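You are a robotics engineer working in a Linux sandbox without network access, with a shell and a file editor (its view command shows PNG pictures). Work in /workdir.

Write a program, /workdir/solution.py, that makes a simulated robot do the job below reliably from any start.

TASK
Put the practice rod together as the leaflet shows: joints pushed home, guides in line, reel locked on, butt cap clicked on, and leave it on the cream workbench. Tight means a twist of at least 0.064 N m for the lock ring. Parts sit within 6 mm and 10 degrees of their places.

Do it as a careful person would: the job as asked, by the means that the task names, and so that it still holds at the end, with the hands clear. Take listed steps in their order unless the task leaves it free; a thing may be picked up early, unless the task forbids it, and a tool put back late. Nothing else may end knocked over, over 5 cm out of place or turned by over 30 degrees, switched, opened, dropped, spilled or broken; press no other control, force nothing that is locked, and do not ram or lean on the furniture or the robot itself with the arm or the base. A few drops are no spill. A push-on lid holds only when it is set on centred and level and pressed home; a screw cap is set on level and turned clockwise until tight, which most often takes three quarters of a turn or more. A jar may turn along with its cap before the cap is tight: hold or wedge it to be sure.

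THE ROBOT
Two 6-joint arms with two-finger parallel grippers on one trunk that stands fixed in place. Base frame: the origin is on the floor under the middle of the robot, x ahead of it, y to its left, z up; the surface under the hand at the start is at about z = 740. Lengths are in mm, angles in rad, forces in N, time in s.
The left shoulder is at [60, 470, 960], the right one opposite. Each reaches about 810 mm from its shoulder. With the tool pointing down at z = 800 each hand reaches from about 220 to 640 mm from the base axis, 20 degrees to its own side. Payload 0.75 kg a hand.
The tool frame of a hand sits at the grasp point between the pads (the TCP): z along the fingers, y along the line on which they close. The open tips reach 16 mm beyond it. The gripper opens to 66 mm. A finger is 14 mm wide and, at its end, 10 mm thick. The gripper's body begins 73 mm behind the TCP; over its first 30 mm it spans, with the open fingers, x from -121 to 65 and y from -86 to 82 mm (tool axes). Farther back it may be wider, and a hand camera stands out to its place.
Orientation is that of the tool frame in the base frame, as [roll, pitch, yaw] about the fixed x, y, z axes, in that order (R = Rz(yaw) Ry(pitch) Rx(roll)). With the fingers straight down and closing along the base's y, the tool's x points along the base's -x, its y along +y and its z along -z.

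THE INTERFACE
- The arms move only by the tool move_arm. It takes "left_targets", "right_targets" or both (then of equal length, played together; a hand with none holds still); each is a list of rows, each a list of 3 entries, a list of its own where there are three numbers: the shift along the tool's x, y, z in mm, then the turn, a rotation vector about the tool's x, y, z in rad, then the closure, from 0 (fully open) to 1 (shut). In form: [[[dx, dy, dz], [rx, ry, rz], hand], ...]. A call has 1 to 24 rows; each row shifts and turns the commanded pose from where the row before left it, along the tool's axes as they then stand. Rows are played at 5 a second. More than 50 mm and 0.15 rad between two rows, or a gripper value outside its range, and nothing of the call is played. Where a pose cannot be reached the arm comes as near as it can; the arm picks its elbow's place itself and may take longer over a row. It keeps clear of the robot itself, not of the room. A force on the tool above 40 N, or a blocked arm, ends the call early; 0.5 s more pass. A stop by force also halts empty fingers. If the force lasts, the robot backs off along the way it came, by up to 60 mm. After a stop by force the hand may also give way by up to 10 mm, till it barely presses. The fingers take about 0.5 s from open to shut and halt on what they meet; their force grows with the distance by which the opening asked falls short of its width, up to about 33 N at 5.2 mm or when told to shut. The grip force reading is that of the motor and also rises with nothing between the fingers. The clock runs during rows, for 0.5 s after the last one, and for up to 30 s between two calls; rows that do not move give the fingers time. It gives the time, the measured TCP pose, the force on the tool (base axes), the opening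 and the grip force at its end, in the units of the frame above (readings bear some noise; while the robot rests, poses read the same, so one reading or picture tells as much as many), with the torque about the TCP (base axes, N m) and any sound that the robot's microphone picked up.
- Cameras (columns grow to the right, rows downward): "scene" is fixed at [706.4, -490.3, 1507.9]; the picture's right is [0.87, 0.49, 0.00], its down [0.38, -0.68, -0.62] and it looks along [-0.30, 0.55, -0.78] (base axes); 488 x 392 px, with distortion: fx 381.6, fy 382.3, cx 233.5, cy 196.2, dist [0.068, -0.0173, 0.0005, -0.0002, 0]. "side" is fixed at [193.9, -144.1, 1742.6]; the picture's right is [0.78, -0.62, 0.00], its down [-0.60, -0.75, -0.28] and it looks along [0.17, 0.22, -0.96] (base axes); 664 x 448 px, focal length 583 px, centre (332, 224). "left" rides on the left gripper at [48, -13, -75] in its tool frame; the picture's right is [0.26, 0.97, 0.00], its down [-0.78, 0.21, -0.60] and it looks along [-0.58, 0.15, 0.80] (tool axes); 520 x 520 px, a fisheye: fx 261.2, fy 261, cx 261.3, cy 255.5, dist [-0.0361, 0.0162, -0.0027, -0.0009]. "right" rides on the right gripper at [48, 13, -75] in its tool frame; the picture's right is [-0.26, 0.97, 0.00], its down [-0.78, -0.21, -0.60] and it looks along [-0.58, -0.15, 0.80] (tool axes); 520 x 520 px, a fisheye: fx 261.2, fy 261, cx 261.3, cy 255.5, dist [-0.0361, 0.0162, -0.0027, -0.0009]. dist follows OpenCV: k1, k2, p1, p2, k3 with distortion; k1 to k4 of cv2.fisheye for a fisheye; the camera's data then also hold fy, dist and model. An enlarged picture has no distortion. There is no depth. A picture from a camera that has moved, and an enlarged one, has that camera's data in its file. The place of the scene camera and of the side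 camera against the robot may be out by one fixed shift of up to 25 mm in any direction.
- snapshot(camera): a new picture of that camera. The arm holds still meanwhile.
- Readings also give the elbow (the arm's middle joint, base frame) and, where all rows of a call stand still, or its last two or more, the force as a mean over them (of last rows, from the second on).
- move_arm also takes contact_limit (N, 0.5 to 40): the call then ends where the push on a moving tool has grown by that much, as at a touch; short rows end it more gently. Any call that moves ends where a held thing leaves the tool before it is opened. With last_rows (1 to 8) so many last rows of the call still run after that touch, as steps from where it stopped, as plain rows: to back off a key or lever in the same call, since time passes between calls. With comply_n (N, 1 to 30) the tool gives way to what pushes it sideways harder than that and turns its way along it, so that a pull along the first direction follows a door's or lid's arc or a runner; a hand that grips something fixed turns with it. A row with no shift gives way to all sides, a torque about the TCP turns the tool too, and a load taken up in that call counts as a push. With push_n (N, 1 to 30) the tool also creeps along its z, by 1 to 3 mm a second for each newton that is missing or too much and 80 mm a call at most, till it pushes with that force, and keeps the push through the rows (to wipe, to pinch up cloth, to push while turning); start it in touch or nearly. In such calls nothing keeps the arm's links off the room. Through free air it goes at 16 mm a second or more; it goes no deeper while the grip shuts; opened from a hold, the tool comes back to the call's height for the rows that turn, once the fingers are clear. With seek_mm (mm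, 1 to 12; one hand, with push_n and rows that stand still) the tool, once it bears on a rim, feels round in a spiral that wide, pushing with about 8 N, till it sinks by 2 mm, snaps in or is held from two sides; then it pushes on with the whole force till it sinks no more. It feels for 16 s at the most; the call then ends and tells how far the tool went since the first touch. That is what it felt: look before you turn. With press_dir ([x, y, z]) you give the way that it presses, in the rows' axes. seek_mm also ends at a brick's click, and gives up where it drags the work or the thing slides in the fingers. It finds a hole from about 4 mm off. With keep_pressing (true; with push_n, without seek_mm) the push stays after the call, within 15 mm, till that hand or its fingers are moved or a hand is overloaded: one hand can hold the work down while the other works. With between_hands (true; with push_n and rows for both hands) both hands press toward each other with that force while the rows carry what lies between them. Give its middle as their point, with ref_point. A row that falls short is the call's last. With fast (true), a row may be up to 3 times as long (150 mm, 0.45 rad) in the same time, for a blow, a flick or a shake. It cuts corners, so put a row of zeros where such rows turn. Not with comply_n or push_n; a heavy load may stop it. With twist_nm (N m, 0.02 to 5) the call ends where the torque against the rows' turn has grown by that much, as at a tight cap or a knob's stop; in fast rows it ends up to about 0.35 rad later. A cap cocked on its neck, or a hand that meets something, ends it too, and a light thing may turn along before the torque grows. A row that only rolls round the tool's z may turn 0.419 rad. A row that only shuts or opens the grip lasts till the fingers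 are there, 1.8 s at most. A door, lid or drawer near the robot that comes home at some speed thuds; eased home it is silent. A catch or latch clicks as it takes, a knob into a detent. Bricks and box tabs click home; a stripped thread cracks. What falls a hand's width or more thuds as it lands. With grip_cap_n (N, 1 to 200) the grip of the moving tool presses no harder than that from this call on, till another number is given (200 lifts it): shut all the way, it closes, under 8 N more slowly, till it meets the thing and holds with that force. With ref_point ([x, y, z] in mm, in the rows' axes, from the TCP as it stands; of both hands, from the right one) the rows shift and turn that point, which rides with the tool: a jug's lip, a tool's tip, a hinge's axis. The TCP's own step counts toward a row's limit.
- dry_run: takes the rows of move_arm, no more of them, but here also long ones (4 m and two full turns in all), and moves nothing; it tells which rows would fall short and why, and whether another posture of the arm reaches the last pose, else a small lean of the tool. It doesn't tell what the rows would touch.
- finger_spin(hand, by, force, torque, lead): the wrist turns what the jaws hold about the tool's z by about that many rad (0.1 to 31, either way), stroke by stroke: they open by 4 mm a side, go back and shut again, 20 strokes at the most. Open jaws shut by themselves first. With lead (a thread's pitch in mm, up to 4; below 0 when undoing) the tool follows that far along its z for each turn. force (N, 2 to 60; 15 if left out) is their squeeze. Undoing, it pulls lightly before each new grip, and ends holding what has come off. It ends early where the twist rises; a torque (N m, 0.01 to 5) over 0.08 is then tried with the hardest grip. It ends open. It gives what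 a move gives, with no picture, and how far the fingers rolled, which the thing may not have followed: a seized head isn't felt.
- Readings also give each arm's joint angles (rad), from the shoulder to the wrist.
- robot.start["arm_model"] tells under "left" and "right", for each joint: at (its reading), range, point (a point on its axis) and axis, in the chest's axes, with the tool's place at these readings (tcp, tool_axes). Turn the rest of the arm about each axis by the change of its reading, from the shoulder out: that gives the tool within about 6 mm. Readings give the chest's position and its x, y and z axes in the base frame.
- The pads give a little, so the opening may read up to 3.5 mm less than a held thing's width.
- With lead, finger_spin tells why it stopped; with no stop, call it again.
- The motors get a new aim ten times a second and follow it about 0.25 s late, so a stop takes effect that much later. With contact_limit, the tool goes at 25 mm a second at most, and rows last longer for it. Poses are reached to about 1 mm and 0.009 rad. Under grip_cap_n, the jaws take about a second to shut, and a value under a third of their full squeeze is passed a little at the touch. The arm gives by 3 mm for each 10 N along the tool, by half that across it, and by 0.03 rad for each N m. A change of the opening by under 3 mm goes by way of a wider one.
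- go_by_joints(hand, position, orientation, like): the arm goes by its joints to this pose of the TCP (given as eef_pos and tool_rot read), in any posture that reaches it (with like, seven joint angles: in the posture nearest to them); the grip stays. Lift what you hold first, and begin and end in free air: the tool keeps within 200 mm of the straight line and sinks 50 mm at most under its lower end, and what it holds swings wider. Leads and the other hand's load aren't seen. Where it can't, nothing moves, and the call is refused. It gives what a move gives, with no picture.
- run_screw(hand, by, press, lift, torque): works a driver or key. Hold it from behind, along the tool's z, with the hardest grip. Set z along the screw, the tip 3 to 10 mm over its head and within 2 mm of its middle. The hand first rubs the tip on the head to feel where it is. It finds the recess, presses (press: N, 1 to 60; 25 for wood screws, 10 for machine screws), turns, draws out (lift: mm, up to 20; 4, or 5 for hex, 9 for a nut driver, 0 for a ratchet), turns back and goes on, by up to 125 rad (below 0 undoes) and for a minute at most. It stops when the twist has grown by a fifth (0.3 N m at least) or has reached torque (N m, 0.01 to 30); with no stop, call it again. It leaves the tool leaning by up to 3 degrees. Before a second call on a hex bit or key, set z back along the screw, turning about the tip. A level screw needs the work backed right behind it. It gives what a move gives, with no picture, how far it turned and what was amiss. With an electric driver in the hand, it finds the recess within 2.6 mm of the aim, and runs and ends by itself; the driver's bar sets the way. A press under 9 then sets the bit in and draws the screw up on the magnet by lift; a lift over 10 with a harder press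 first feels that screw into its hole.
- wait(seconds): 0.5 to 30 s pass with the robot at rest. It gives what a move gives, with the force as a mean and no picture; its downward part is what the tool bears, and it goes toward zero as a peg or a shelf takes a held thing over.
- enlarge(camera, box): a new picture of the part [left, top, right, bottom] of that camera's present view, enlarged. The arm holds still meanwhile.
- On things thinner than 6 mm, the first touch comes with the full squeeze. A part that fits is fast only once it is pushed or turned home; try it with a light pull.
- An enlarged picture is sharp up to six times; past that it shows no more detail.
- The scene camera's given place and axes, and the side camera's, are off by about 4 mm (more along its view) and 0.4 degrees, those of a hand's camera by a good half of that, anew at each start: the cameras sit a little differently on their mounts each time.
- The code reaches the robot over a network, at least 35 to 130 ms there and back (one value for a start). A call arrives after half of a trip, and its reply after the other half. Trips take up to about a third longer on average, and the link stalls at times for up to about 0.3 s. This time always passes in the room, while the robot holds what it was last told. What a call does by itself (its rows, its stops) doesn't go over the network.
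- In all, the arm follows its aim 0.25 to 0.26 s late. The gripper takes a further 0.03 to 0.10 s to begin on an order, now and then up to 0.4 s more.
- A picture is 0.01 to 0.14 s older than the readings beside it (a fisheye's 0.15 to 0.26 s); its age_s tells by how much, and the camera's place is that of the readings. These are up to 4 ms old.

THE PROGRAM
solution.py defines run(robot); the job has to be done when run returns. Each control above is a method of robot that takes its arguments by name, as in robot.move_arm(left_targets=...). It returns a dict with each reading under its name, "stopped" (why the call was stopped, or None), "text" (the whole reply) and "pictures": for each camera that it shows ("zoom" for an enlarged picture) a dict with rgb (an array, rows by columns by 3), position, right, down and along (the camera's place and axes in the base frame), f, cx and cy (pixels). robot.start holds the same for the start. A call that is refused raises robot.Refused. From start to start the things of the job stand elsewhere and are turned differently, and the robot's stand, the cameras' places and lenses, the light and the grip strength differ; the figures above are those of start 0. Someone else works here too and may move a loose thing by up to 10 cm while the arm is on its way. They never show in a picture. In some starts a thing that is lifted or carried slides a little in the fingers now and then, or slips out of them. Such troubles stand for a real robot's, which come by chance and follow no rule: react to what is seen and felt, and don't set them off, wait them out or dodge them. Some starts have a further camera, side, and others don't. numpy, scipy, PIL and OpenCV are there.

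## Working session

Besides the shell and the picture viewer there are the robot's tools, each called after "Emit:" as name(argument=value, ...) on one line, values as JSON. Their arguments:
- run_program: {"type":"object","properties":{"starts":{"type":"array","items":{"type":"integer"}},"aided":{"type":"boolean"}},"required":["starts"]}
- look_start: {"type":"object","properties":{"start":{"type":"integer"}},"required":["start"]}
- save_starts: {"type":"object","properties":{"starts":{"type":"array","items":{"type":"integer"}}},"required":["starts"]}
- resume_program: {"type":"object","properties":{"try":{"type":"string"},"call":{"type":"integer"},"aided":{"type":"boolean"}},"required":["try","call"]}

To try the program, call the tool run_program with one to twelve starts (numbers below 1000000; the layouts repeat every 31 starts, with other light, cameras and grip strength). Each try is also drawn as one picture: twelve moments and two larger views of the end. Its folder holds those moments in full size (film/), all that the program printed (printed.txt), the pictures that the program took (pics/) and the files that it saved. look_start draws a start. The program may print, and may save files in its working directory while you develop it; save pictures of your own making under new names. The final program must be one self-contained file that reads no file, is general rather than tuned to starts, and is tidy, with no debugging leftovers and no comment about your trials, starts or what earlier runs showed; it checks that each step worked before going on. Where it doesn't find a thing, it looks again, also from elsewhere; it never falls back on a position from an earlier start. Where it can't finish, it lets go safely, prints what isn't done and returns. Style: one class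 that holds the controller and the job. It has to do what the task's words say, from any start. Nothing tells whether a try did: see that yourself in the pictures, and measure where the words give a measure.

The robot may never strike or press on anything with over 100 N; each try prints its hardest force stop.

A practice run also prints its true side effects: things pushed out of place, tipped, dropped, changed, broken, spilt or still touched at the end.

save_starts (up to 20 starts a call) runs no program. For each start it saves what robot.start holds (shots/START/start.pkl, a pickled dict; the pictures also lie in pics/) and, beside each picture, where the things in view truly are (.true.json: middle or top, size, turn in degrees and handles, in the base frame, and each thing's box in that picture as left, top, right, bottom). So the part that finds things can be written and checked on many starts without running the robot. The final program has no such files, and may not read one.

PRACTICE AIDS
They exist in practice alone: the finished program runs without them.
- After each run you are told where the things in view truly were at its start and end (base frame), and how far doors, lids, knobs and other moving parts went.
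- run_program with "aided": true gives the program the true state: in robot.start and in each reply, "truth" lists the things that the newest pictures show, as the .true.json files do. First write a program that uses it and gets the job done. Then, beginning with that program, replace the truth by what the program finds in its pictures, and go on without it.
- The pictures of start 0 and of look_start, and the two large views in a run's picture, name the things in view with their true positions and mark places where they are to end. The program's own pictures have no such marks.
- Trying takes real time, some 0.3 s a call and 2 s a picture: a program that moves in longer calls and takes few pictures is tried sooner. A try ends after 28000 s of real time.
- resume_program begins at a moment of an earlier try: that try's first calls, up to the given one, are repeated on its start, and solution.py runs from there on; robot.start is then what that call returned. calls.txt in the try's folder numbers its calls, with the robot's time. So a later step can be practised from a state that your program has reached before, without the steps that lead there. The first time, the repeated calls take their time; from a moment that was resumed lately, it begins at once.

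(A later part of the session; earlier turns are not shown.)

```bash
cd /workdir && ls runs | tail -8 && wc -l src/*.py && for s in 31 34 35 37 43 53; do echo "== $s"; grep -E "SETBACK|TROUBLE" runs/040_start$s/log.txt | cut -c1-170; done
```

```text
039_start5
039_start8
040_start31
040_start34
040_start35
040_start37
040_start43
040_start53
   86 src/a_geom.py
  168 src/b_parts.py
  379 src/c_vis.py
  173 src/d_arm.py
  293 src/e_ctrl.py
  164 src/f_see.py
  360 src/g_job.py
  188 src/h_fit.py
  100 src/i_plan.py
 1911 total
== 31
== 34
== 35
 460.2  SETBACK 1 the white part is not where it was see < hand_over < step < attempt
 466.0  SETBACK 2 the white part is not where it was see < hand_over < step < attempt
 471.7  SETBACK 3 the white part is not where it was see < hand_over < step < attempt
 477.0  SETBACK 4 the white part is not where it was see < hand_over < step < attempt
 484.1  SETBACK 5 the white part is not where it was see < hand_over < step < attempt
 489.1  SETBACK 6 the white part is not where it was see < hand_over < step < attempt
 499.1  SETBACK 7 the white part is not where it was see < hand_over < step < attempt
 506.4  SETBACK 8 the white part is not where it was see < hand_over < step < attempt
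 512.6  SETBACK 9 the white part is not where it was see < hand_over < step < attempt
 521.2  SETBACK 10 the white part is not where it was see < hand_over < step < attempt
 529.6  SETBACK 11 the white part is not where it was see < hand_over < step < attempt
 536.5  SETBACK 12 the white part is not where it was see < hand_over < step < attempt
 545.3  SETBACK 13 the white part is not where it was see < hand_over < step < attempt
 554.1  SETBACK 14 the white part is not where it was see < hand_over < step < attempt
 563.0  SETBACK 15 the white part is not where it was see < hand_over < step < attempt
== 37
 178.6  SETBACK 1 an arm fell short play < move < travel < approach < join
 751.8  SETBACK 1 an arm fell short play < move < travel < hand_over < step
1198.1  SETBACK 1 an arm fell short play < move < travel < pick < step
== 43
 484.1  TROUBLE right butt w 19.00 f 2.40
 485.3  SETBACK 1 stopped in row 3 (right hand): the held thing left the tool; the commanded pose is now the measured one play < move < nudge < pick < step
 574.0  SETBACK 2 the dots of the white and butt parts are not both seen join < step < attempt
 595.7  SETBACK 3 the dots of the white and butt parts are not both seen join < step < attempt
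 622.0  SETBACK 4 the dots of the white and butt parts are not both seen join < step < attempt
 649.5  SETBACK 5 stopped in row 2 (right hand): the force on the tool passed its limit at 49 N (the readings are from after the stop); the commanded pose is now the meas
 761.1  SETBACK 1 the reel part has slipped in the right hand check_hold < approach < fit_reel < step < attempt
 768.2  SETBACK 2 the two parts are not seen together relate < sight_reel < fit_reel < step < attempt
 805.1  SETBACK 3 the reel part is not where it was see < put_down < regroup < attempt
1114.2  SETBACK 1 an arm fell short play < move < travel < park < put_down
== 53
 619.2  SETBACK 1 an arm fell short play < move < travel < approach < face_end
```

```bash
cd /workdir && cat src/a_geom.py src/b_parts.py src/c_vis.py
```

```text
"""Puts the practice rod together with two arms, guided by the hand cameras."""
from functools import lru_cache, partial
from itertools import product
from types import SimpleNamespace as Bag

import cv2
import numpy as np
from numpy.linalg import inv
from scipy.optimize import least_squares
from scipy.sparse.csgraph import dijkstra
from scipy.spatial import ConvexHull
from scipy.spatial.distance import cdist
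from scipy.spatial.transform import Rotation

X, Y, Z = np.eye(3)
DEG = np.pi / 180


# ---------------------------------------------------------------- geometry

def rot(v):
    return Rotation.from_rotvec(v).as_matrix()


def turn(axis, a):
    c, s, R = np.cos(a), np.sin(a), np.eye(3)
    i, k = (axis + 1) % 3, (axis + 2) % 3
    R[i, i], R[i, k], R[k, i], R[k, k] = c, -s, s, c
    return R


def rotvec(R):
    return Rotation.from_matrix(R).as_rotvec()


def norm(v):
    return np.linalg.norm(v, axis=-1)


def unit(v):
    v = np.asarray(v, float)
    return v / (norm(v)[..., None] + 1e-12)


def pose(R=np.eye(3), p=(0, 0, 0)):
    T = np.eye(4)
    T[:3, :3], T[:3, 3] = R, p
    return T


def shift(*p):
    return pose(p=np.ravel(p))


def spin(v, about=(0, 0, 0)):
    """The turn by rotation vector v about a point."""
    R = rot(v)
    return pose(R, about - R @ about)


def at(T, P):
    return np.asarray(P, float) @ T[:3, :3].T + T[:3, 3]


def axes_xz(x, z):
    """Axes with x as given and z as near to the given z as can be."""
    y = unit(np.cross(z, x))
    return np.column_stack([unit(x), y, np.cross(unit(x), y)])


def heading(a):
    return np.array([np.cos(a), np.sin(a), 0.0])


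def wrap(a):
    return (a + np.pi) % (2 * np.pi) - np.pi


def aside(a, other, least):
    """The angle nearest to a that is at least so far from the other one."""
    return other + np.pi + np.clip(wrap(a - other - np.pi), least - np.pi, np.pi - least)


def level(T, height):
    """A pose brought to a height, with its x in the plane and its z up."""
    return pose(turn(2, np.arctan2(T[1, 0], T[0, 0])), (*T[:2, 3], height))


# --------------------------------------------------------------- the parts

# Ranges of log(R/G), log(B/G) and log(brightest channel).
COLOURS = {
    'red': ((0.85, 9), (-0.45, 0.6), (4.4, 9)),
    'yellow': ((-0.05, 0.38), (-9, -0.85), (4.3, 9)),
    'green': ((-9, -0.2), (-9, -0.2), (3.6, 9)),
    'blue': ((-9, -0.1), (0.33, 9), (3.8, 9)),
    'white': ((-0.1, 0.25), (-0.42, 0.1), (4.8, 9)),
    'brown': ((0.42, 1.0), (-0.62, 0.0), (3.3, 5.15)),
    'grey': ((-0.05, 0.3), (-0.4, 0.1), (3.7, 4.95)),
    'cork': ((0.2, 0.45), (-0.7, -0.33), (4.6, 9)),
    'teal': ((-9, -0.08), (-0.1, 0.33), (3.0, 9)),
    'black': ((-0.3, 0.45), (-0.5, 0.3), (0, 4.45)),
}


def lathe(parts, rims=(), T=np.eye(4), bore=0):
    """A solid turned about x, from parts (s0, s1, r0, r1, colour) and rims (s, r) that show as lines."""
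    return Bag(kind='lathe', parts=parts, rims=rims, T=T, bore=bore,
               s=np.ravel([p[:2] for p in parts]), r=np.ravel([p[2:4] for p in parts]))


def wire(points, gauge):
    return Bag(kind='wire', points=np.array(points, float), gauge=gauge)


def hull(corners, colour=None):
    corners = np.array(corners, float)
    h = ConvexHull(corners)
    edges = [(*corners[np.intersect1d(h.simplices[i], h.simplices[j])], h.equations[[i, j]])
             for i in range(len(h.simplices)) for j in h.neighbors[i]
             if i < j and h.equations[i, :3] @ h.equations[j, :3] < 0.9999]
    return Bag(kind='hull', planes=h.equations, edges=edges, corners=corners, colour=colour)


def box(xs, ys, zs, colour=None):
    return hull([(x, y, z) for x in xs for y in ys for z in zs], colour)


def placed(shape, T):
    """A copy of a shape, moved by T."""
    return [lathe(s.parts, s.rims, T @ s.T, s.bore) if s.kind == 'lathe' else
            wire(at(T, s.points), s.gauge) if s.kind == 'wire' else hull(at(T, s.corners), s.colour) for s in shape]


def fingers(width):
    """Both fingers in the tool's frame."""
    corners = [(5.4, -0.2, 16.4), (5, 2.6, 16.4), (32, 6.6, -56), (32, 7, -90), (32, 52, -90), (32, 50, -56), (24, 42, -42)]
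    return [hull([(3.3 + k * x, side * (width / 2 + y), z) for x, y, z in corners for k in (-1, 1)], 'black')
            for side in (-1, 1)]


def finger_outline(width):
    """The fingers' edges that stand out against the room in the hand camera's picture."""
    corners = np.array([(-22.8, 5.6, -45), (-1.84, 0, 16.2), (8.44, 0, 16.2), (7.97, 2.4, 16.2), (13.5, 12.7, -10)])
    line = np.vstack([np.linspace(a, b, n, endpoint=False) for a, b, n in zip(corners, corners[1:], (20, 8, 1, 12))])
    return [wire((line + Y * width / 2) * [1, side, 1], 0) for side in (-1, 1)]


# A rod part's frame: origin at its thin end, x toward the butt, z toward the guides.
# Radii of spigot, blank (thin and thick end) and ferrule; places and height of the guides.
SECTIONS = {
    'red': Bag(spigot=1.0, blank=(1.3, 2.0), ferrule=3.65, guides=(60, 126), height=7.0),
    'yellow': Bag(spigot=1.85, blank=(1.9, 2.7), ferrule=4.2, guides=(60, 126), height=8.3),
    'green': Bag(spigot=2.4, blank=(2.5, 3.3), ferrule=4.7, guides=(100,), height=9.6),
    'blue': Bag(spigot=2.9, blank=(3.0, 3.75), ferrule=5.2, guides=(100,), height=13.5),
    'white': Bag(spigot=3.45, blank=(3.5, 4.2), ferrule=5.8, guides=(100,), height=15.0),
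}
SPIGOT, LENGTH, BUTT, DOT = 24.0, 200.0, 277.0, 1.22
PITCH = LENGTH - SPIGOT


def blank_radius(name, s):
    if name == 'butt':
        return 3.8 + 0.01 * (s - SPIGOT)
    k = SECTIONS[name]
    return float(np.interp(s, (SPIGOT, 150, 176.5), (*k.blank, k.ferrule)))


def section(name):
    k = SECTIONS[name]
    start = 13 if name == 'red' else SPIGOT
    parts = [(0, 1.3, k.spigot - 0.8, k.spigot, None), (1.3, start, k.spigot, k.spigot, None if name == 'red' else 'grey')]
    rims = [(0, k.spigot - 0.8), (start, k.spigot), (176.5, k.ferrule), (LENGTH, k.ferrule)]
    cuts = [start, *[g + d for g in k.guides for d in (-18.7, -7.5, 7.5, 17.5)], 150, 176.5]
    for i, (a, b) in enumerate(zip(cuts, cuts[1:])):
        wrapped = i % 2 and b < 150
        parts.append((a, b, *[blank_radius(name, s) + 0.2 * wrapped for s in (a, b)], name if wrapped else 'brown'))
    parts.append((176.5, LENGTH, k.ferrule, k.ferrule, name))
    shape, a = [lathe(parts, rims)], np.linspace(-np.pi, np.pi, 17)
    for g in k.guides:
        snake = k.height < 10
        r = (k.height - (0 if snake else 2.3)) / 2
        z = blank_radius(name, g) + k.height - r + r * np.cos(a)
        shape.append(wire(np.column_stack([g + snake * 2.1 * a, r * np.sin(a), z]), 0.3 if snake else 0.7))
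    return shape


def butt():
    cork = [(56, 7.4), (65, 8.9), (90, 11.1), (110, 12.2), (130, 12.4), (155, 11.7), (166, 11.8), (180, 12.7)]
    front = lathe([(0, 1.5, 2.9, 3.78, None), (1.5, 24, 3.78, 3.78, 'grey'), (24, 52, 3.8, 4.1, 'brown'), (52, 56, 5.45, 5.45, None),
                   *[(a, b, ra, rb, 'cork') for (a, ra), (b, rb) in zip(cork, cork[1:])], (180, 185, 10.2, 10.2, None)],
                  [(0, 2.9), (24, 3.8), (52, 4.1), (56, 7.4), (180, 12.7), (185, 10.2)])
    seat = lathe([(185, 246, 8, 8, 'brown'), (246, 266, 7.9, 7.9, None), (266, 276, 5.9, 5.9, None), (276, 277, 5.9, 4.7, None)],
                 [(246, 8), (266, 7.9), (277, 4.7)])
    return [seat, front, box((180.4, 185), (-8.1, 8.1), (8.1, 11.9)), box((185.3, 189.1), (-8.3, 8.3), (4.3, 12))]


def reel():
    """Origin in the middle of the foot's sole, x along the foot, y toward the handle, z toward the spool."""
    drum = lathe([(-17, -11.6, 19.9, 19.9, None), (-11, 13, 30.35, 30.35, None), (13, 13.8, 27, 27, None), (13.8, 18.9, 30, 30, 'teal')],
                 [(-17, 19.9), (-11.05, 23.1), (-11, 30.35), (13, 30.35), (13.8, 30), (18.9, 30), (18.95, 24), (21.9, 6.1)],
                 pose(axes_xz(Y, Z), HUB))
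    foot = [(i * x, k * 5.8, z) for x, z in ((TOE, 0), (TOE, 1), (20, 2.6), (6.4, 3.8)) for i in (-1, 1) for k in (-1, 1)]
    return [drum, hull(foot, 'teal'), box((-6.4, 6.4), (-4.7, 4.7), (3.8, 12.9), 'teal')]


# Ring and cap have their origin in the mouth, with x toward the top.
HUB, TOE = 42.7 * Z, 31.2
SEATED = shift(217.1, 0, 8.2)
THREAD, LOCKED, CAPPED, LEAD = 250.3, 245.0, 264.3, 1.5 / (2 * np.pi)
AROUND = np.array([(x, y, z) for x in (0, 18) for y in (-14, 14) for z in (-14, 14)])
SHAPES = {**{name: section(name) for name in SECTIONS}, 'butt': butt(), 'reel': reel(),
          'ring': [lathe([(0, 16, 14.2, 14.2, None)], [(0, 14.2), (4.7, 14.2), (16, 14.1), (16.05, 9.6)], bore=8.4)],
          'cap': [lathe([(0, 9, 11, 13.5, 'black'), (9, 16, 13.5, 13.5, 'black'), (16, 20, 13.5, 11, 'black')], [(0, 11), (20, 11)])]}
ORDER, FITTINGS = (*SECTIONS, 'butt'), ('reel', 'ring', 'cap')

# How the sections lie in their rest, whose origin is between the middles of their axes.
BENCH, RESTING = 740.0, 764.0
SLOTS = {name: pose(axes_xz(way * X, guides), (-100 * way, y, 0)) for name, y, way, guides in (
    ('yellow', -68, 1, Y), ('blue', -34, 1, -Z), ('red', 0, 1, -Y), ('white', 34, -1, Y), ('green', 68, -1, -Y))}
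SHAPES['rest'] = [solid for name, T in SLOTS.items() for solid in placed(SHAPES[name], T)]


def pattern(name):
    """What a lying thing shows from above: colours, each with its points about the thing's middle."""
    def row(places, aside=(0,)):
        return np.array([(x, y) for x in places for y in aside], float)

    def circle(r, a=np.arange(0, 360, 36)):
        return r * np.column_stack([np.cos(np.multiply(a, DEG)), np.sin(np.multiply(a, DEG))])

    if name in SECTIONS:
        wraps = [g + d for g in SECTIONS[name].guides for d in (-113, -87)]
        return [(name, row((82, 88, 94))), (name, row(wraps)), ('thing', row(range(-95, 76, 17))), ('brown', row((-66, 50, 60, 68)))]
    if name == 'rest':
        return [(name, at(T, np.outer((183, 193), X))[:, :2]) for name, T in SLOTS.items()] + [
            ('plain', row((-130, 130), (-60, 0, 60))), ('thing', row((-85, 0, 85), (-80, 0, 80)))]
    if name == 'butt':
        return [('brown', row((-106, -96, 58, 72, 86, 100))), ('cork', row(range(-60, 40, 16))), ('thing', row(range(-132, 135, 24))),
                ('plain', row((-125, -110, 115, 130), (-30, 30)))]
    if name == 'reel':
        return [('teal', np.vstack([circle(24), circle(12)])), ('thing', row((-28, -18, 18, 28), (41,))),
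                ('plain', circle(50, range(165, 376, 30))), ('plain', row((-50, 50), (41,)))]
    return [('thing', circle(11))] * 3 + [('plain', circle(33, range(a, a + 90, 30))) for a in range(0, 360, 90)]


def lying(name):
    """How high over the bench a thing's pattern is, and the poses that the thing may have in the pattern's frame."""
    if name in ORDER:
        middle = shift(-(BUTT if name == 'butt' else LENGTH) / 2, 0, 0)
        return 20 if name == 'butt' else 15, [middle @ pose(turn(0, a * DEG)) for a in (90, -90, 0, 180)]
    if name == 'reel':
        return 24, [pose(axes_xz(X, -Y), -7 * Z) @ shift(-HUB)]
    return (RESTING - BENCH, [np.eye(4)]) if name == 'rest' else (10, [pose(axes_xz(Z, X), -10 * Z)])


# ------------------------------------------------------------------ vision

CELL = 2.5
FLOOR = np.moveaxis(np.mgrid[150:760:CELL, -660:660:CELL, BENCH:BENCH + 1][..., 0], 0, -1)


def project(view, P):
    """Pixels of points P (any leading shape) given in the frame that view.T stands in."""
    C = (P - view.T[:3, 3]) @ view.T[:3, :3]
    x, y, z, k = C[..., 0], C[..., 1], C[..., 2], view.dist
    if view.model == 'fisheye':
        r = np.hypot(x, y) + 1e-9
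        t = np.minimum(np.arctan2(r, z), 1.5)
        t2 = t * t
        s = t * (1 + t2 * (k[0] + t2 * (k[1] + t2 * (k[2] + t2 * k[3])))) / r
    else:
        s = 1 / np.maximum(z, 1.0)
        if k is not None:
            r2 = np.minimum((x * x + y * y) * s * s, 2.0)
            s = s * (1 + r2 * (k[0] + r2 * k[1]))
    return np.stack([x * s, y * s], -1) * view.f + view.c


def sight_lines(view, uv):
    """Directions in which the pixels uv look."""
    x = (np.asarray(uv, float) - view.c) / view.f
    d, k = norm(x)[..., None] + 1e-9, view.dist
    t = d.copy()
    for _ in range(6 if k is not None else 0):
        t = d / (1 + k[0] * t ** 2 + k[1] * t ** 4)
    if view.model != 'fisheye':
        t = np.arctan(t)
    return np.concatenate([x / d * np.sin(t), np.cos(t)], -1) @ view.T[:3, :3].T


def make_view(pic, T=None):
    if T is None:
        u, _, vt = np.linalg.svd(np.column_stack([pic['right'], pic['down'], pic['along']]))
        T = pose(u @ vt, pic['position'])
    return Bag(rgb=np.asarray(pic['rgb'], np.float32), T=T, model=pic.get('model'), dist=pic.get('dist'),
               f=np.array([pic['f'], pic.get('fy', pic['f'])]), c=np.array([pic['cx'], pic['cy']]), maps={})


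def in_view(view, uv, margin=3):
    h, w = view.rgb.shape[:2]
    ok = (uv.min(-1) > margin) & (uv[..., 0] < w - 1 - margin) & (uv[..., 1] < h - 1 - margin)
    return ok & (norm(uv - view.c) < 272 - margin) if view.model == 'fisheye' else ok


def sample(image, uv):
    uv = np.asarray(uv, np.float32)
    flat = uv.reshape(-1, uv.shape[-2], 2)
    return cv2.remap(image, flat, None, cv2.INTER_LINEAR).reshape(uv.shape[:-1] + image.shape[2:])


def plain_bench(view):
    """How much each pixel is smooth, and of the tone that the bright part of the bench has."""
    R, G, B = np.moveaxis(np.log(cv2.GaussianBlur(view.rgb, (0, 0), 0.8) + 10), 2, 0)
    tone = np.dstack([R - G, B - G, G])
    slope = np.hypot(*[cv2.Sobel(G, -1, *d, scale=1 / 8) for d in ((1, 0), (0, 1))])
    uv = project(view, FLOOR[70:170:3, 60:-60:3].reshape(-1, 3))
    tones = sample(tone, np.vstack([uv[in_view(view, uv)], view.c])[None])[0]
    usual = np.median(tones[tones[:, 2] >= np.percentile(tones[:, 2], 65)], 0)
    return np.clip(2.5 - slope / 0.02, 0, 1) * np.clip(3 - norm((tone - usual) / [0.06, 0.09, 0.35]), 0, 1)


def layer(view, name, blur=0):
    """How much each pixel has a colour; under 'edge', the edges' strength and doubled direction."""
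    if (name, blur) not in view.maps:
        if blur:
            out = cv2.GaussianBlur(layer(view, name), (0, 0), blur)
        elif name == 'edge':
            image = cv2.GaussianBlur(np.sqrt(view.rgb + 6), (0, 0), 0.7)
            gx, gy = (cv2.Sobel(image, -1, *d, scale=1 / 8) for d in ((1, 0), (0, 1)))
            xx, yy, xy = (gx * gx).sum(2), (gy * gy).sum(2), (gx * gy).sum(2)
            size = np.sqrt(xx + yy) + 1e-6
            out = np.dstack([xx - yy, 2 * xy]) / (size * (size + 0.6))[..., None]
        elif name == 'thing':
            out = 1 - layer(view, 'plain')
        elif name == 'plain':
            out = plain_bench(view)
        else:
            R, G, B = np.moveaxis(cv2.GaussianBlur(view.rgb, (0, 0), 0.6) + 6, 2, 0)
            out = np.ones_like(R)
            features = np.log(R / G), np.log(B / G), np.log(np.maximum(np.maximum(R, G), B))
            for value, (low, high), soft in zip(features, COLOURS[name], (0.1, 0.12, 0.25)):
                out *= np.clip(np.minimum(value - low, high - value) / soft + 0.5, 0, 1)
        view.maps[name, blur] = out.astype(np.float32)
    return view.maps[name, blur]


def hides(solid, eye, P):
    """Whether a solid stands between the eye and each of the points P."""
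    if solid.kind == 'wire':
        return np.zeros(len(P), bool)
    way = unit(eye - P)
    if solid.kind == 'hull':
        height = P @ solid.planes[:, :3].T + solid.planes[:, 3] + 0.05
        rate = way @ solid.planes[:, :3].T + 1e-9
        enter = np.where(rate < 0, -height / rate, 0).max(1)
        return np.maximum(enter, 0) < np.where(rate > 0, -height / rate, norm(eye - P)[:, None]).min(1)
    Q = at(inv(solid.T), P[:, None] + way[:, None] * np.geomspace(0.6, 130, 30)[:, None])
    r = np.hypot(Q[..., 1], Q[..., 2])
    return ((r >= solid.bore) & (r < np.interp(Q[..., 0], solid.s, solid.r, 0, 0) - 0.1)).any(1)


def solid_marks(solid, eye, step):
    """Rows of (point, direction, weight) on a solid's edges, and of (point, colour) on its skin."""
    edges, skin = [], []

    def along(a, b):
        n = max(1, int(round(norm(b - a) / step)))
        return a + np.outer((np.arange(n) + 0.5) / n, b - a)

    if solid.kind == 'wire':
        P, D = (solid.points[1:] + solid.points[:-1]) / 2, np.diff(solid.points, axis=0)
        return [(P + side * solid.gauge * unit(np.cross(D, eye - P)), D, 0.5) for side in (-1, 1)], []
    if solid.kind == 'hull':
        for a, b, planes in solid.edges:
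            facing = (planes[:, :3] @ eye + planes[:, 3] > 0).sum()
            if facing:
                edges.append((along(a, b), b - a, 1.0 if facing == 1 else 0.3))
                skin.append((along(a, b) + 1.5 * unit(solid.corners.mean(0) - (a + b) / 2) + 2 * unit(eye - a), solid.colour))
        return edges, skin
    e = at(inv(solid.T), eye)
    out, facing = np.hypot(e[1], e[2]) + 1e-6, np.arctan2(e[2], e[1])

    def round_(s, r, a):
        return at(solid.T, np.stack(np.broadcast_arrays(s, r * np.cos(a), r * np.sin(a)), -1))

    def circle(s, r):
        a = np.linspace(0, 2 * np.pi, max(10, int(6.3 * r / step)), endpoint=False) + facing
        return round_(s, r, a), round_(s, r, a + 0.01) - round_(s, r, a - 0.01)

    before = None
    for s0, s1, r0, r1, colour in solid.parts:
        touch = np.arccos(np.clip((r0 + (r1 - r0) / (s1 - s0) * (e[0] - s0)) / out, -1, 1))
        for side in (-1, 1):
            if 0 < touch < np.pi:
                a, b = (round_(s, r, facing + side * touch) for s, r in ((s0, r0), (s1, r1)))
                edges.append((along(a, b), b - a, 1.0))
                skin.append((along(*(round_(s, r + 0.2, facing + side * 0.5) for s, r in ((s0, r0), (s1, r1)))), colour))
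            if before and before[:2] == (s0, r0) and abs(touch - before[2]) * r0 > 2 * step:
                a = facing + side * np.linspace(touch, before[2], int(abs(touch - before[2]) * r0 / step))
                edges.append((round_(s0, r0, a), round_(s0, r0, a + 0.01) - round_(s0, r0, a - 0.01), 1.0))
                inside = round_(s0, 0.85 * r0, a)
                skin.append((inside + 2 * r0 * unit(eye - inside), colour))
        before = s1, r1, touch
    for s, r in solid.rims:
        edges.append((*circle(s, r), 1.0))
    return edges, skin


def marks(view, shape, T, screens, step):
    """The edge and skin points of a shape at pose T that the view can see, in the shape's frame."""
    eye = at(inv(T), view.T[:3, 3])
    edges, skin = [], []
    for solid in shape:
        e, k = solid_marks(solid, eye, step)
        edges += [np.column_stack([P, unit(D) * np.ones_like(P), np.full(len(P), w)]) for P, D, w in e]
        skin += [np.column_stack([P, np.full(len(P), list(COLOURS).index(c))]) for P, c in k if c]

    def visible(rows):
        P = rows[:, :3]
        seen = in_view(view, project(view, at(T, P)))
        for place, solids in ((T, shape), *screens):
            M = inv(place) @ T
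            for solid in solids:
                seen &= ~hides(solid, at(M, eye), at(M, P))
        return rows[seen]

    edges = visible(np.vstack(edges))
    ends = project(view, at(T, [edges[:, :3], edges[:, :3] + step * edges[:, 3:6]]))
    edges[:, 6] *= np.clip(norm(ends[1] - ends[0]) / 3.5, 0.05, 1)
    return edges, visible(np.vstack(skin + [np.zeros((0, 4))]))


def edge_normals(view, edges, T):
    P = at(T, edges[:, :3])
    uv = project(view, P)
    t = unit(project(view, P + 0.1 * edges[:, 3:6] @ T[:3, :3].T) - uv)
    return uv, np.column_stack([-t[:, 1], t[:, 0]])


def likeness(view, edges, skin, T, poses, blur):
    """For each of many poses near T: how well the edges, and how well the colours, are met."""
    def pixels(rows):
        return project(view, rows[:, :3] @ poses[:, :3, :3].transpose(0, 2, 1) + poses[:, None, :3, 3])

    if not len(edges):
        return np.zeros((2, len(poses)))
    n = edge_normals(view, edges, T)[1]
    doubled = np.column_stack([n[:, 0] ** 2 - n[:, 1] ** 2, 2 * n[:, 0] * n[:, 1]]) * edges[:, 6:]
    lines = (sample(layer(view, 'edge', blur), pixels(edges)) * doubled).sum((1, 2)) / edges[:, 6].sum()
    colour, total = np.zeros(len(poses)), 1e-9
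    for k in np.unique(skin[:, 3]):
        rows = skin[skin[:, 3] == k]
        weight = np.sqrt(len(rows))
        colour += weight * sample(layer(view, list(COLOURS)[int(k)], blur), pixels(rows)).mean(1)
        total += weight
    return np.array([lines, colour / total])


def edge_offsets(view, uv, n, reach):
    """How far along n the nearest strong edge lies from each pixel, and how sure that is."""
    d = np.linspace(-1.5 * reach, 1.5 * reach, 25)
    line = uv[:, None] + n[:, None] * d[:, None]
    t = n[:, None, ::-1] * [1, -1]
    slope = sum(sample(view.rgb, line + k * t + 0.7 * n[:, None]) - sample(view.rgb, line + k * t - 0.7 * n[:, None])
                for k in (-1, 0, 1))
    size = norm(slope) / 3
    peak = np.zeros_like(size, bool)
    peak[:, 1:-1] = (size[:, 1:-1] >= size[:, :-2]) & (size[:, 1:-1] > size[:, 2:])
    worth = peak * size / (size + 20) * np.exp(-0.5 * (d / reach) ** 2)
    i = np.clip(worth.argmax(1), 1, len(d) - 2)
    a, b, c = (size[np.arange(len(i)), i + k] for k in (-1, 0, 1))
    fine = np.clip((a - c) / (2 * np.minimum(a - 2 * b + c, -1e-6)), -1, 1)
    gain = np.clip(np.sqrt(90 / (sample(view.rgb, uv[None])[0].mean(1) + 8)), 1, 2)
    return d[i] + fine * (d[1] - d[0]), peak.any(1) * np.clip((gain * b - 6) / 14, 0, 1)


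def nudger(frame, spread):
    """Makes motions from rows of six numbers, in units of `spread`: mm along, then degrees about, a frame's axes."""
    spread = np.array(spread, float) * [1, 1, 1, DEG, DEG, DEG]

    def motions(z):
        M = np.tile(np.eye(4), (len(z), 1, 1))
        M[:, :3, :3], M[:, :3, 3] = rot(z[:, 3:] * spread[3:]), z[:, :3] * spread[:3]
        return frame @ M @ inv(frame)

    return motions


def hunt(sightings, step):
    """A random search on blurred colours and edges.

    A sighting holds a view, a shape, its poses as a function of the numbers sought, and what may screen it.
    """
    z, root, dice = np.zeros(6), np.eye(6), np.random.default_rng(0)
    for turn in range(12):
        trials = np.vstack([z, z + dice.standard_normal((800 if turn < 2 else 250, 6)) @ root.T])
        score = -0.002 * (trials ** 2).sum(1)
        if turn % 3 == 0:
            seen = [marks(view, shape, poses(z[None])[0], screens, 2 * step) for view, shape, poses, screens in sightings]
        for (view, _, poses, _), (edges, skin) in zip(sightings, seen):
            if len(edges):
                M = poses(trials)
                P = edges[::4, :3] @ M[:60, :3, :3].transpose(0, 2, 1) + M[:60, None, :3, 3]
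                blur = int(2 ** np.clip(np.round(np.log2(0.3 * np.sqrt(project(view, P).var(0).mean()) + 1e-3)), 0, 4))
                lines, colour = likeness(view, edges, skin, M[0], M, blur)
                score += (np.sqrt(blur) * lines + colour) / len(sightings)
        best = trials[np.argsort(-score)[:20]]
        z = best.mean(0)
        root = np.linalg.cholesky(0.8 * np.cov(best.T) + 0.2 * root @ root.T + 1e-9 * np.eye(6))
    return z


def polish(sightings, z, step, slacks=(1.2, 1.0, 0.8, 0.6, 0.5, 0.4, 0.4)):
    """Least squares on the edges. Gives the numbers found and, for each sighting, how well it is met."""
    for turn, slack in enumerate(slacks):
        H, g, results = np.eye(len(z)), -z, []
        nearby = [poses(z + np.vstack([0 * z, 1e-3 * H])) for _, _, poses, _ in sightings]
        if turn % 3 == 0:
            seen = [marks(view, shape, M[0], screens, step) for (view, shape, _, screens), M in zip(sightings, nearby)]
        for (view, *_), M, (edges, skin) in zip(sightings, nearby, seen):
            results.append(Bag(T=M[0], edges=0.0, colour=0.0, count=edges[:, 6].sum()))
            if not len(edges):
                continue
            uv, n = edge_normals(view, edges, M[0])
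            scale = view.f[0] / norm(at(M[0], edges[:, :3]) - view.T[:3, 3]).mean()
            reach = slack * max(2.5, scale)
            d, sure = edge_offsets(view, uv, n, reach)
            J = ((project(view, edges[:, :3] @ M[1:, :3, :3].transpose(0, 2, 1) + M[1:, None, :3, 3]) - uv) * n).sum(2).T
            w = edges[:, 6] * sure / (1 + (d / (0.5 * reach)) ** 2) / max(0.7, 0.25 * scale) ** 2
            H, g = H + 1e6 * J.T @ (J * w[:, None]), g + 1e3 * J.T @ (w * d)
            results[-1].edges = (edges[:, 6] * sure * (abs(d) < 1.2 * reach)).sum() / results[-1].count
            if turn == len(slacks) - 1:
                results[-1].colour = likeness(view, edges, skin, M[0], M[:1], 1)[1, 0]
        z = z + np.linalg.solve(H, g)
    return z, results


def fit(view, shape, T, frame, spread, screens=(), step=2.0, widths=(1,), enough=0.78):
    """Moves a shape from pose T, which is in doubt by `spread` in `frame`, till it lies on its image.

    The doubt is widened by each of the `widths` in turn, till a fit has merit enough.
    """
    expected, tried = max(14, 0.6 * marks(view, shape, T, screens, step)[0][:, 6].sum()), []
    for wider in widths:
        motions = nudger(frame, np.multiply(spread, wider))
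        sightings = [(view, shape, lambda z: motions(z) @ T, screens)]
        for z in [hunt(sightings, step)] + [np.zeros(6)] * (not tried):
            found = polish(sightings, z, step)[1][0]
            found.merit = (found.edges + 0.2 * found.colour) * min(1, found.count / expected) - 0.01 * wider
            tried.append(found)
        if best_fit(tried).merit > enough:
            break
    return best_fit(tried)


def best_fit(fits):
    return max(fits, key=lambda found: found.merit)


def banded(view, name, T, screens):
    """Whether a rod section at T shows the colour that it is named for; true for any other thing."""
    if name not in SECTIONS:
        return True
    skin = marks(view, SHAPES[name], T, screens, 2)[1]
    P = at(T, skin[skin[:, 3] == list(COLOURS).index(name), :3])
    share = sample(layer(view, name), project(view, P)[None]).mean() if len(P) else 0
    log('   band', name, float(share))
    return share > 0.15


def find_dot(view, name, T, s, slide):
    """The slide and the roll that bring the dot at s of a rod part at T onto the dot in the picture, or None."""
    cuts = (25, 33, 43) if s < 100 else (166, 176.5, 190)
    blank = [lathe([(a, b, blank_radius(name, a), blank_radius(name, b), None) for a, b in zip(cuts, cuts[1:])])]
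    aside = nudger(T @ shift(s, 0, 0), (0.01, 0.5, 0.5, 0.01, 0.5, 0.5))
    T = polish([(view, blank, lambda z: aside(z) @ T, ())], np.zeros(6), 0.5, (0.6, 0.4, 0.3, 0.25))[1][0].T
    eye, r, a = at(inv(T), view.T[:3, 3]), blank_radius(name, s), np.linspace(0, 2 * np.pi, 25)
    rolls = [roll for roll in np.arange(-60, 61, 2) * DEG if np.cos(roll - np.arctan2(-eye[1], eye[2])) > 0.3]
    if not rolls:
        return None
    trials = np.array([T @ shift(s + d, 0, 0) @ pose(turn(0, roll)) for roll in rolls for d in np.arange(-slide, slide, 0.4)])
    rim = np.column_stack([DOT * np.cos(a), DOT * np.sin(a), np.full(len(a), r + 0.08)])
    P = np.vstack([rim[:-1:2] * [0.7, 0.7, 1], [(x, y, r) for x in (-1.6 * DOT, 1.6 * DOT) for y in (-0.5, 0, 0.5)]])
    uv = project(view, P @ trials[:, :3, :3].transpose(0, 2, 1) + trials[:, None, :3, 3])
    light = np.log(sample(view.rgb, uv)[..., 1] + 8)
    contrast = np.sort(light[:, :12])[:, :3].mean(1) - np.maximum(light[:, 12:15].mean(1), light[:, 15:].mean(1))
    contrast *= in_view(view, uv).all(1)
    M = trials[contrast.argmax()]
    around = nudger(M, (0.5, 0.01, 0.01, 8, 0.01, 0.01))
    found = polish([(view, [wire(rim, 0)], lambda z: around(z) @ M, ())], np.zeros(6), 1, (0.5, 0.4, 0.3, 0.25))[1][0]
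    log('   dot', contrast.max(), found.edges, rotvec((inv(T) @ found.T)[:3, :3])[0] / DEG, (inv(T) @ found.T)[0, 3])
    d = gap(shift(s, 0, 0), inv(T) @ found.T)
    return d[[0, 3]] if contrast.max() > 0.2 and found.edges > 0.45 else None


def from_above(view, colour, height):
    """A layer of the view as a map of the plane at a height over the bench."""
    uv = project(view, FLOOR + height * Z)
    return sample(layer(view, colour), uv) * in_view(view, uv)


def scan(view, name, count=4):
    """The level poses at which a thing's pattern is best met, with how well, the best first."""
    groups, height = pattern(name), lying(name)[0]
    yaws = np.arange(0, 360, {'ring': 360, 'cap': 360, 'reel': 10}.get(name, 3)) * DEG
    maps = {colour: from_above(view, colour, height) for colour, _ in groups}
    maps = {colour: cv2.dilate(m, np.ones((3, 3))) if colour in (*SECTIONS, 'brown') else m for colour, m in maps.items()}
    peaks = []
    for yaw in yaws:
        score = 1
        for colour, P in groups:
            cells = np.round(P @ turn(2, yaw)[:2, :2].T / CELL).astype(int)
            score *= 0.1 + 0.9 / len(P) * sum(np.roll(maps[colour], -cell, (0, 1)) for cell in cells)
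        score = cv2.blur(score, (3, 3))
        for _ in range(count):
            _, best, _, (k, i) = cv2.minMaxLoc(score)
            peaks.append((best ** (1 / len(groups)), pose(turn(2, yaw), FLOOR[i, k] + height * Z)))
            cv2.circle(score, (k, i), 12, 0, -1)
    chosen = []
    for score, T in sorted(peaks, key=lambda peak: -peak[0]):
        if all(norm(T[:3, 3] - M[:3, 3]) > 30 or T[:3, 0] @ M[:3, 0] < 0.7 for _, M in chosen):
            chosen.append((score, T))
    return chosen[:count]


def front_edge(views):
    """How far ahead the bench begins."""
    plain = sum(from_above(view, 'plain', 0) for view in views)[:120, 70:-70].sum(1)
    seen = sum(in_view(view, project(view, FLOOR)) for view in views)[:120, 70:-70].sum(1)
    profile = np.r_[np.zeros(12), plain / np.maximum(seen, 30)]
    rise = np.convolve(profile, np.repeat([1, -1], 12), 'valid')
    return FLOOR[rise.argmax(), 0, 0]
```

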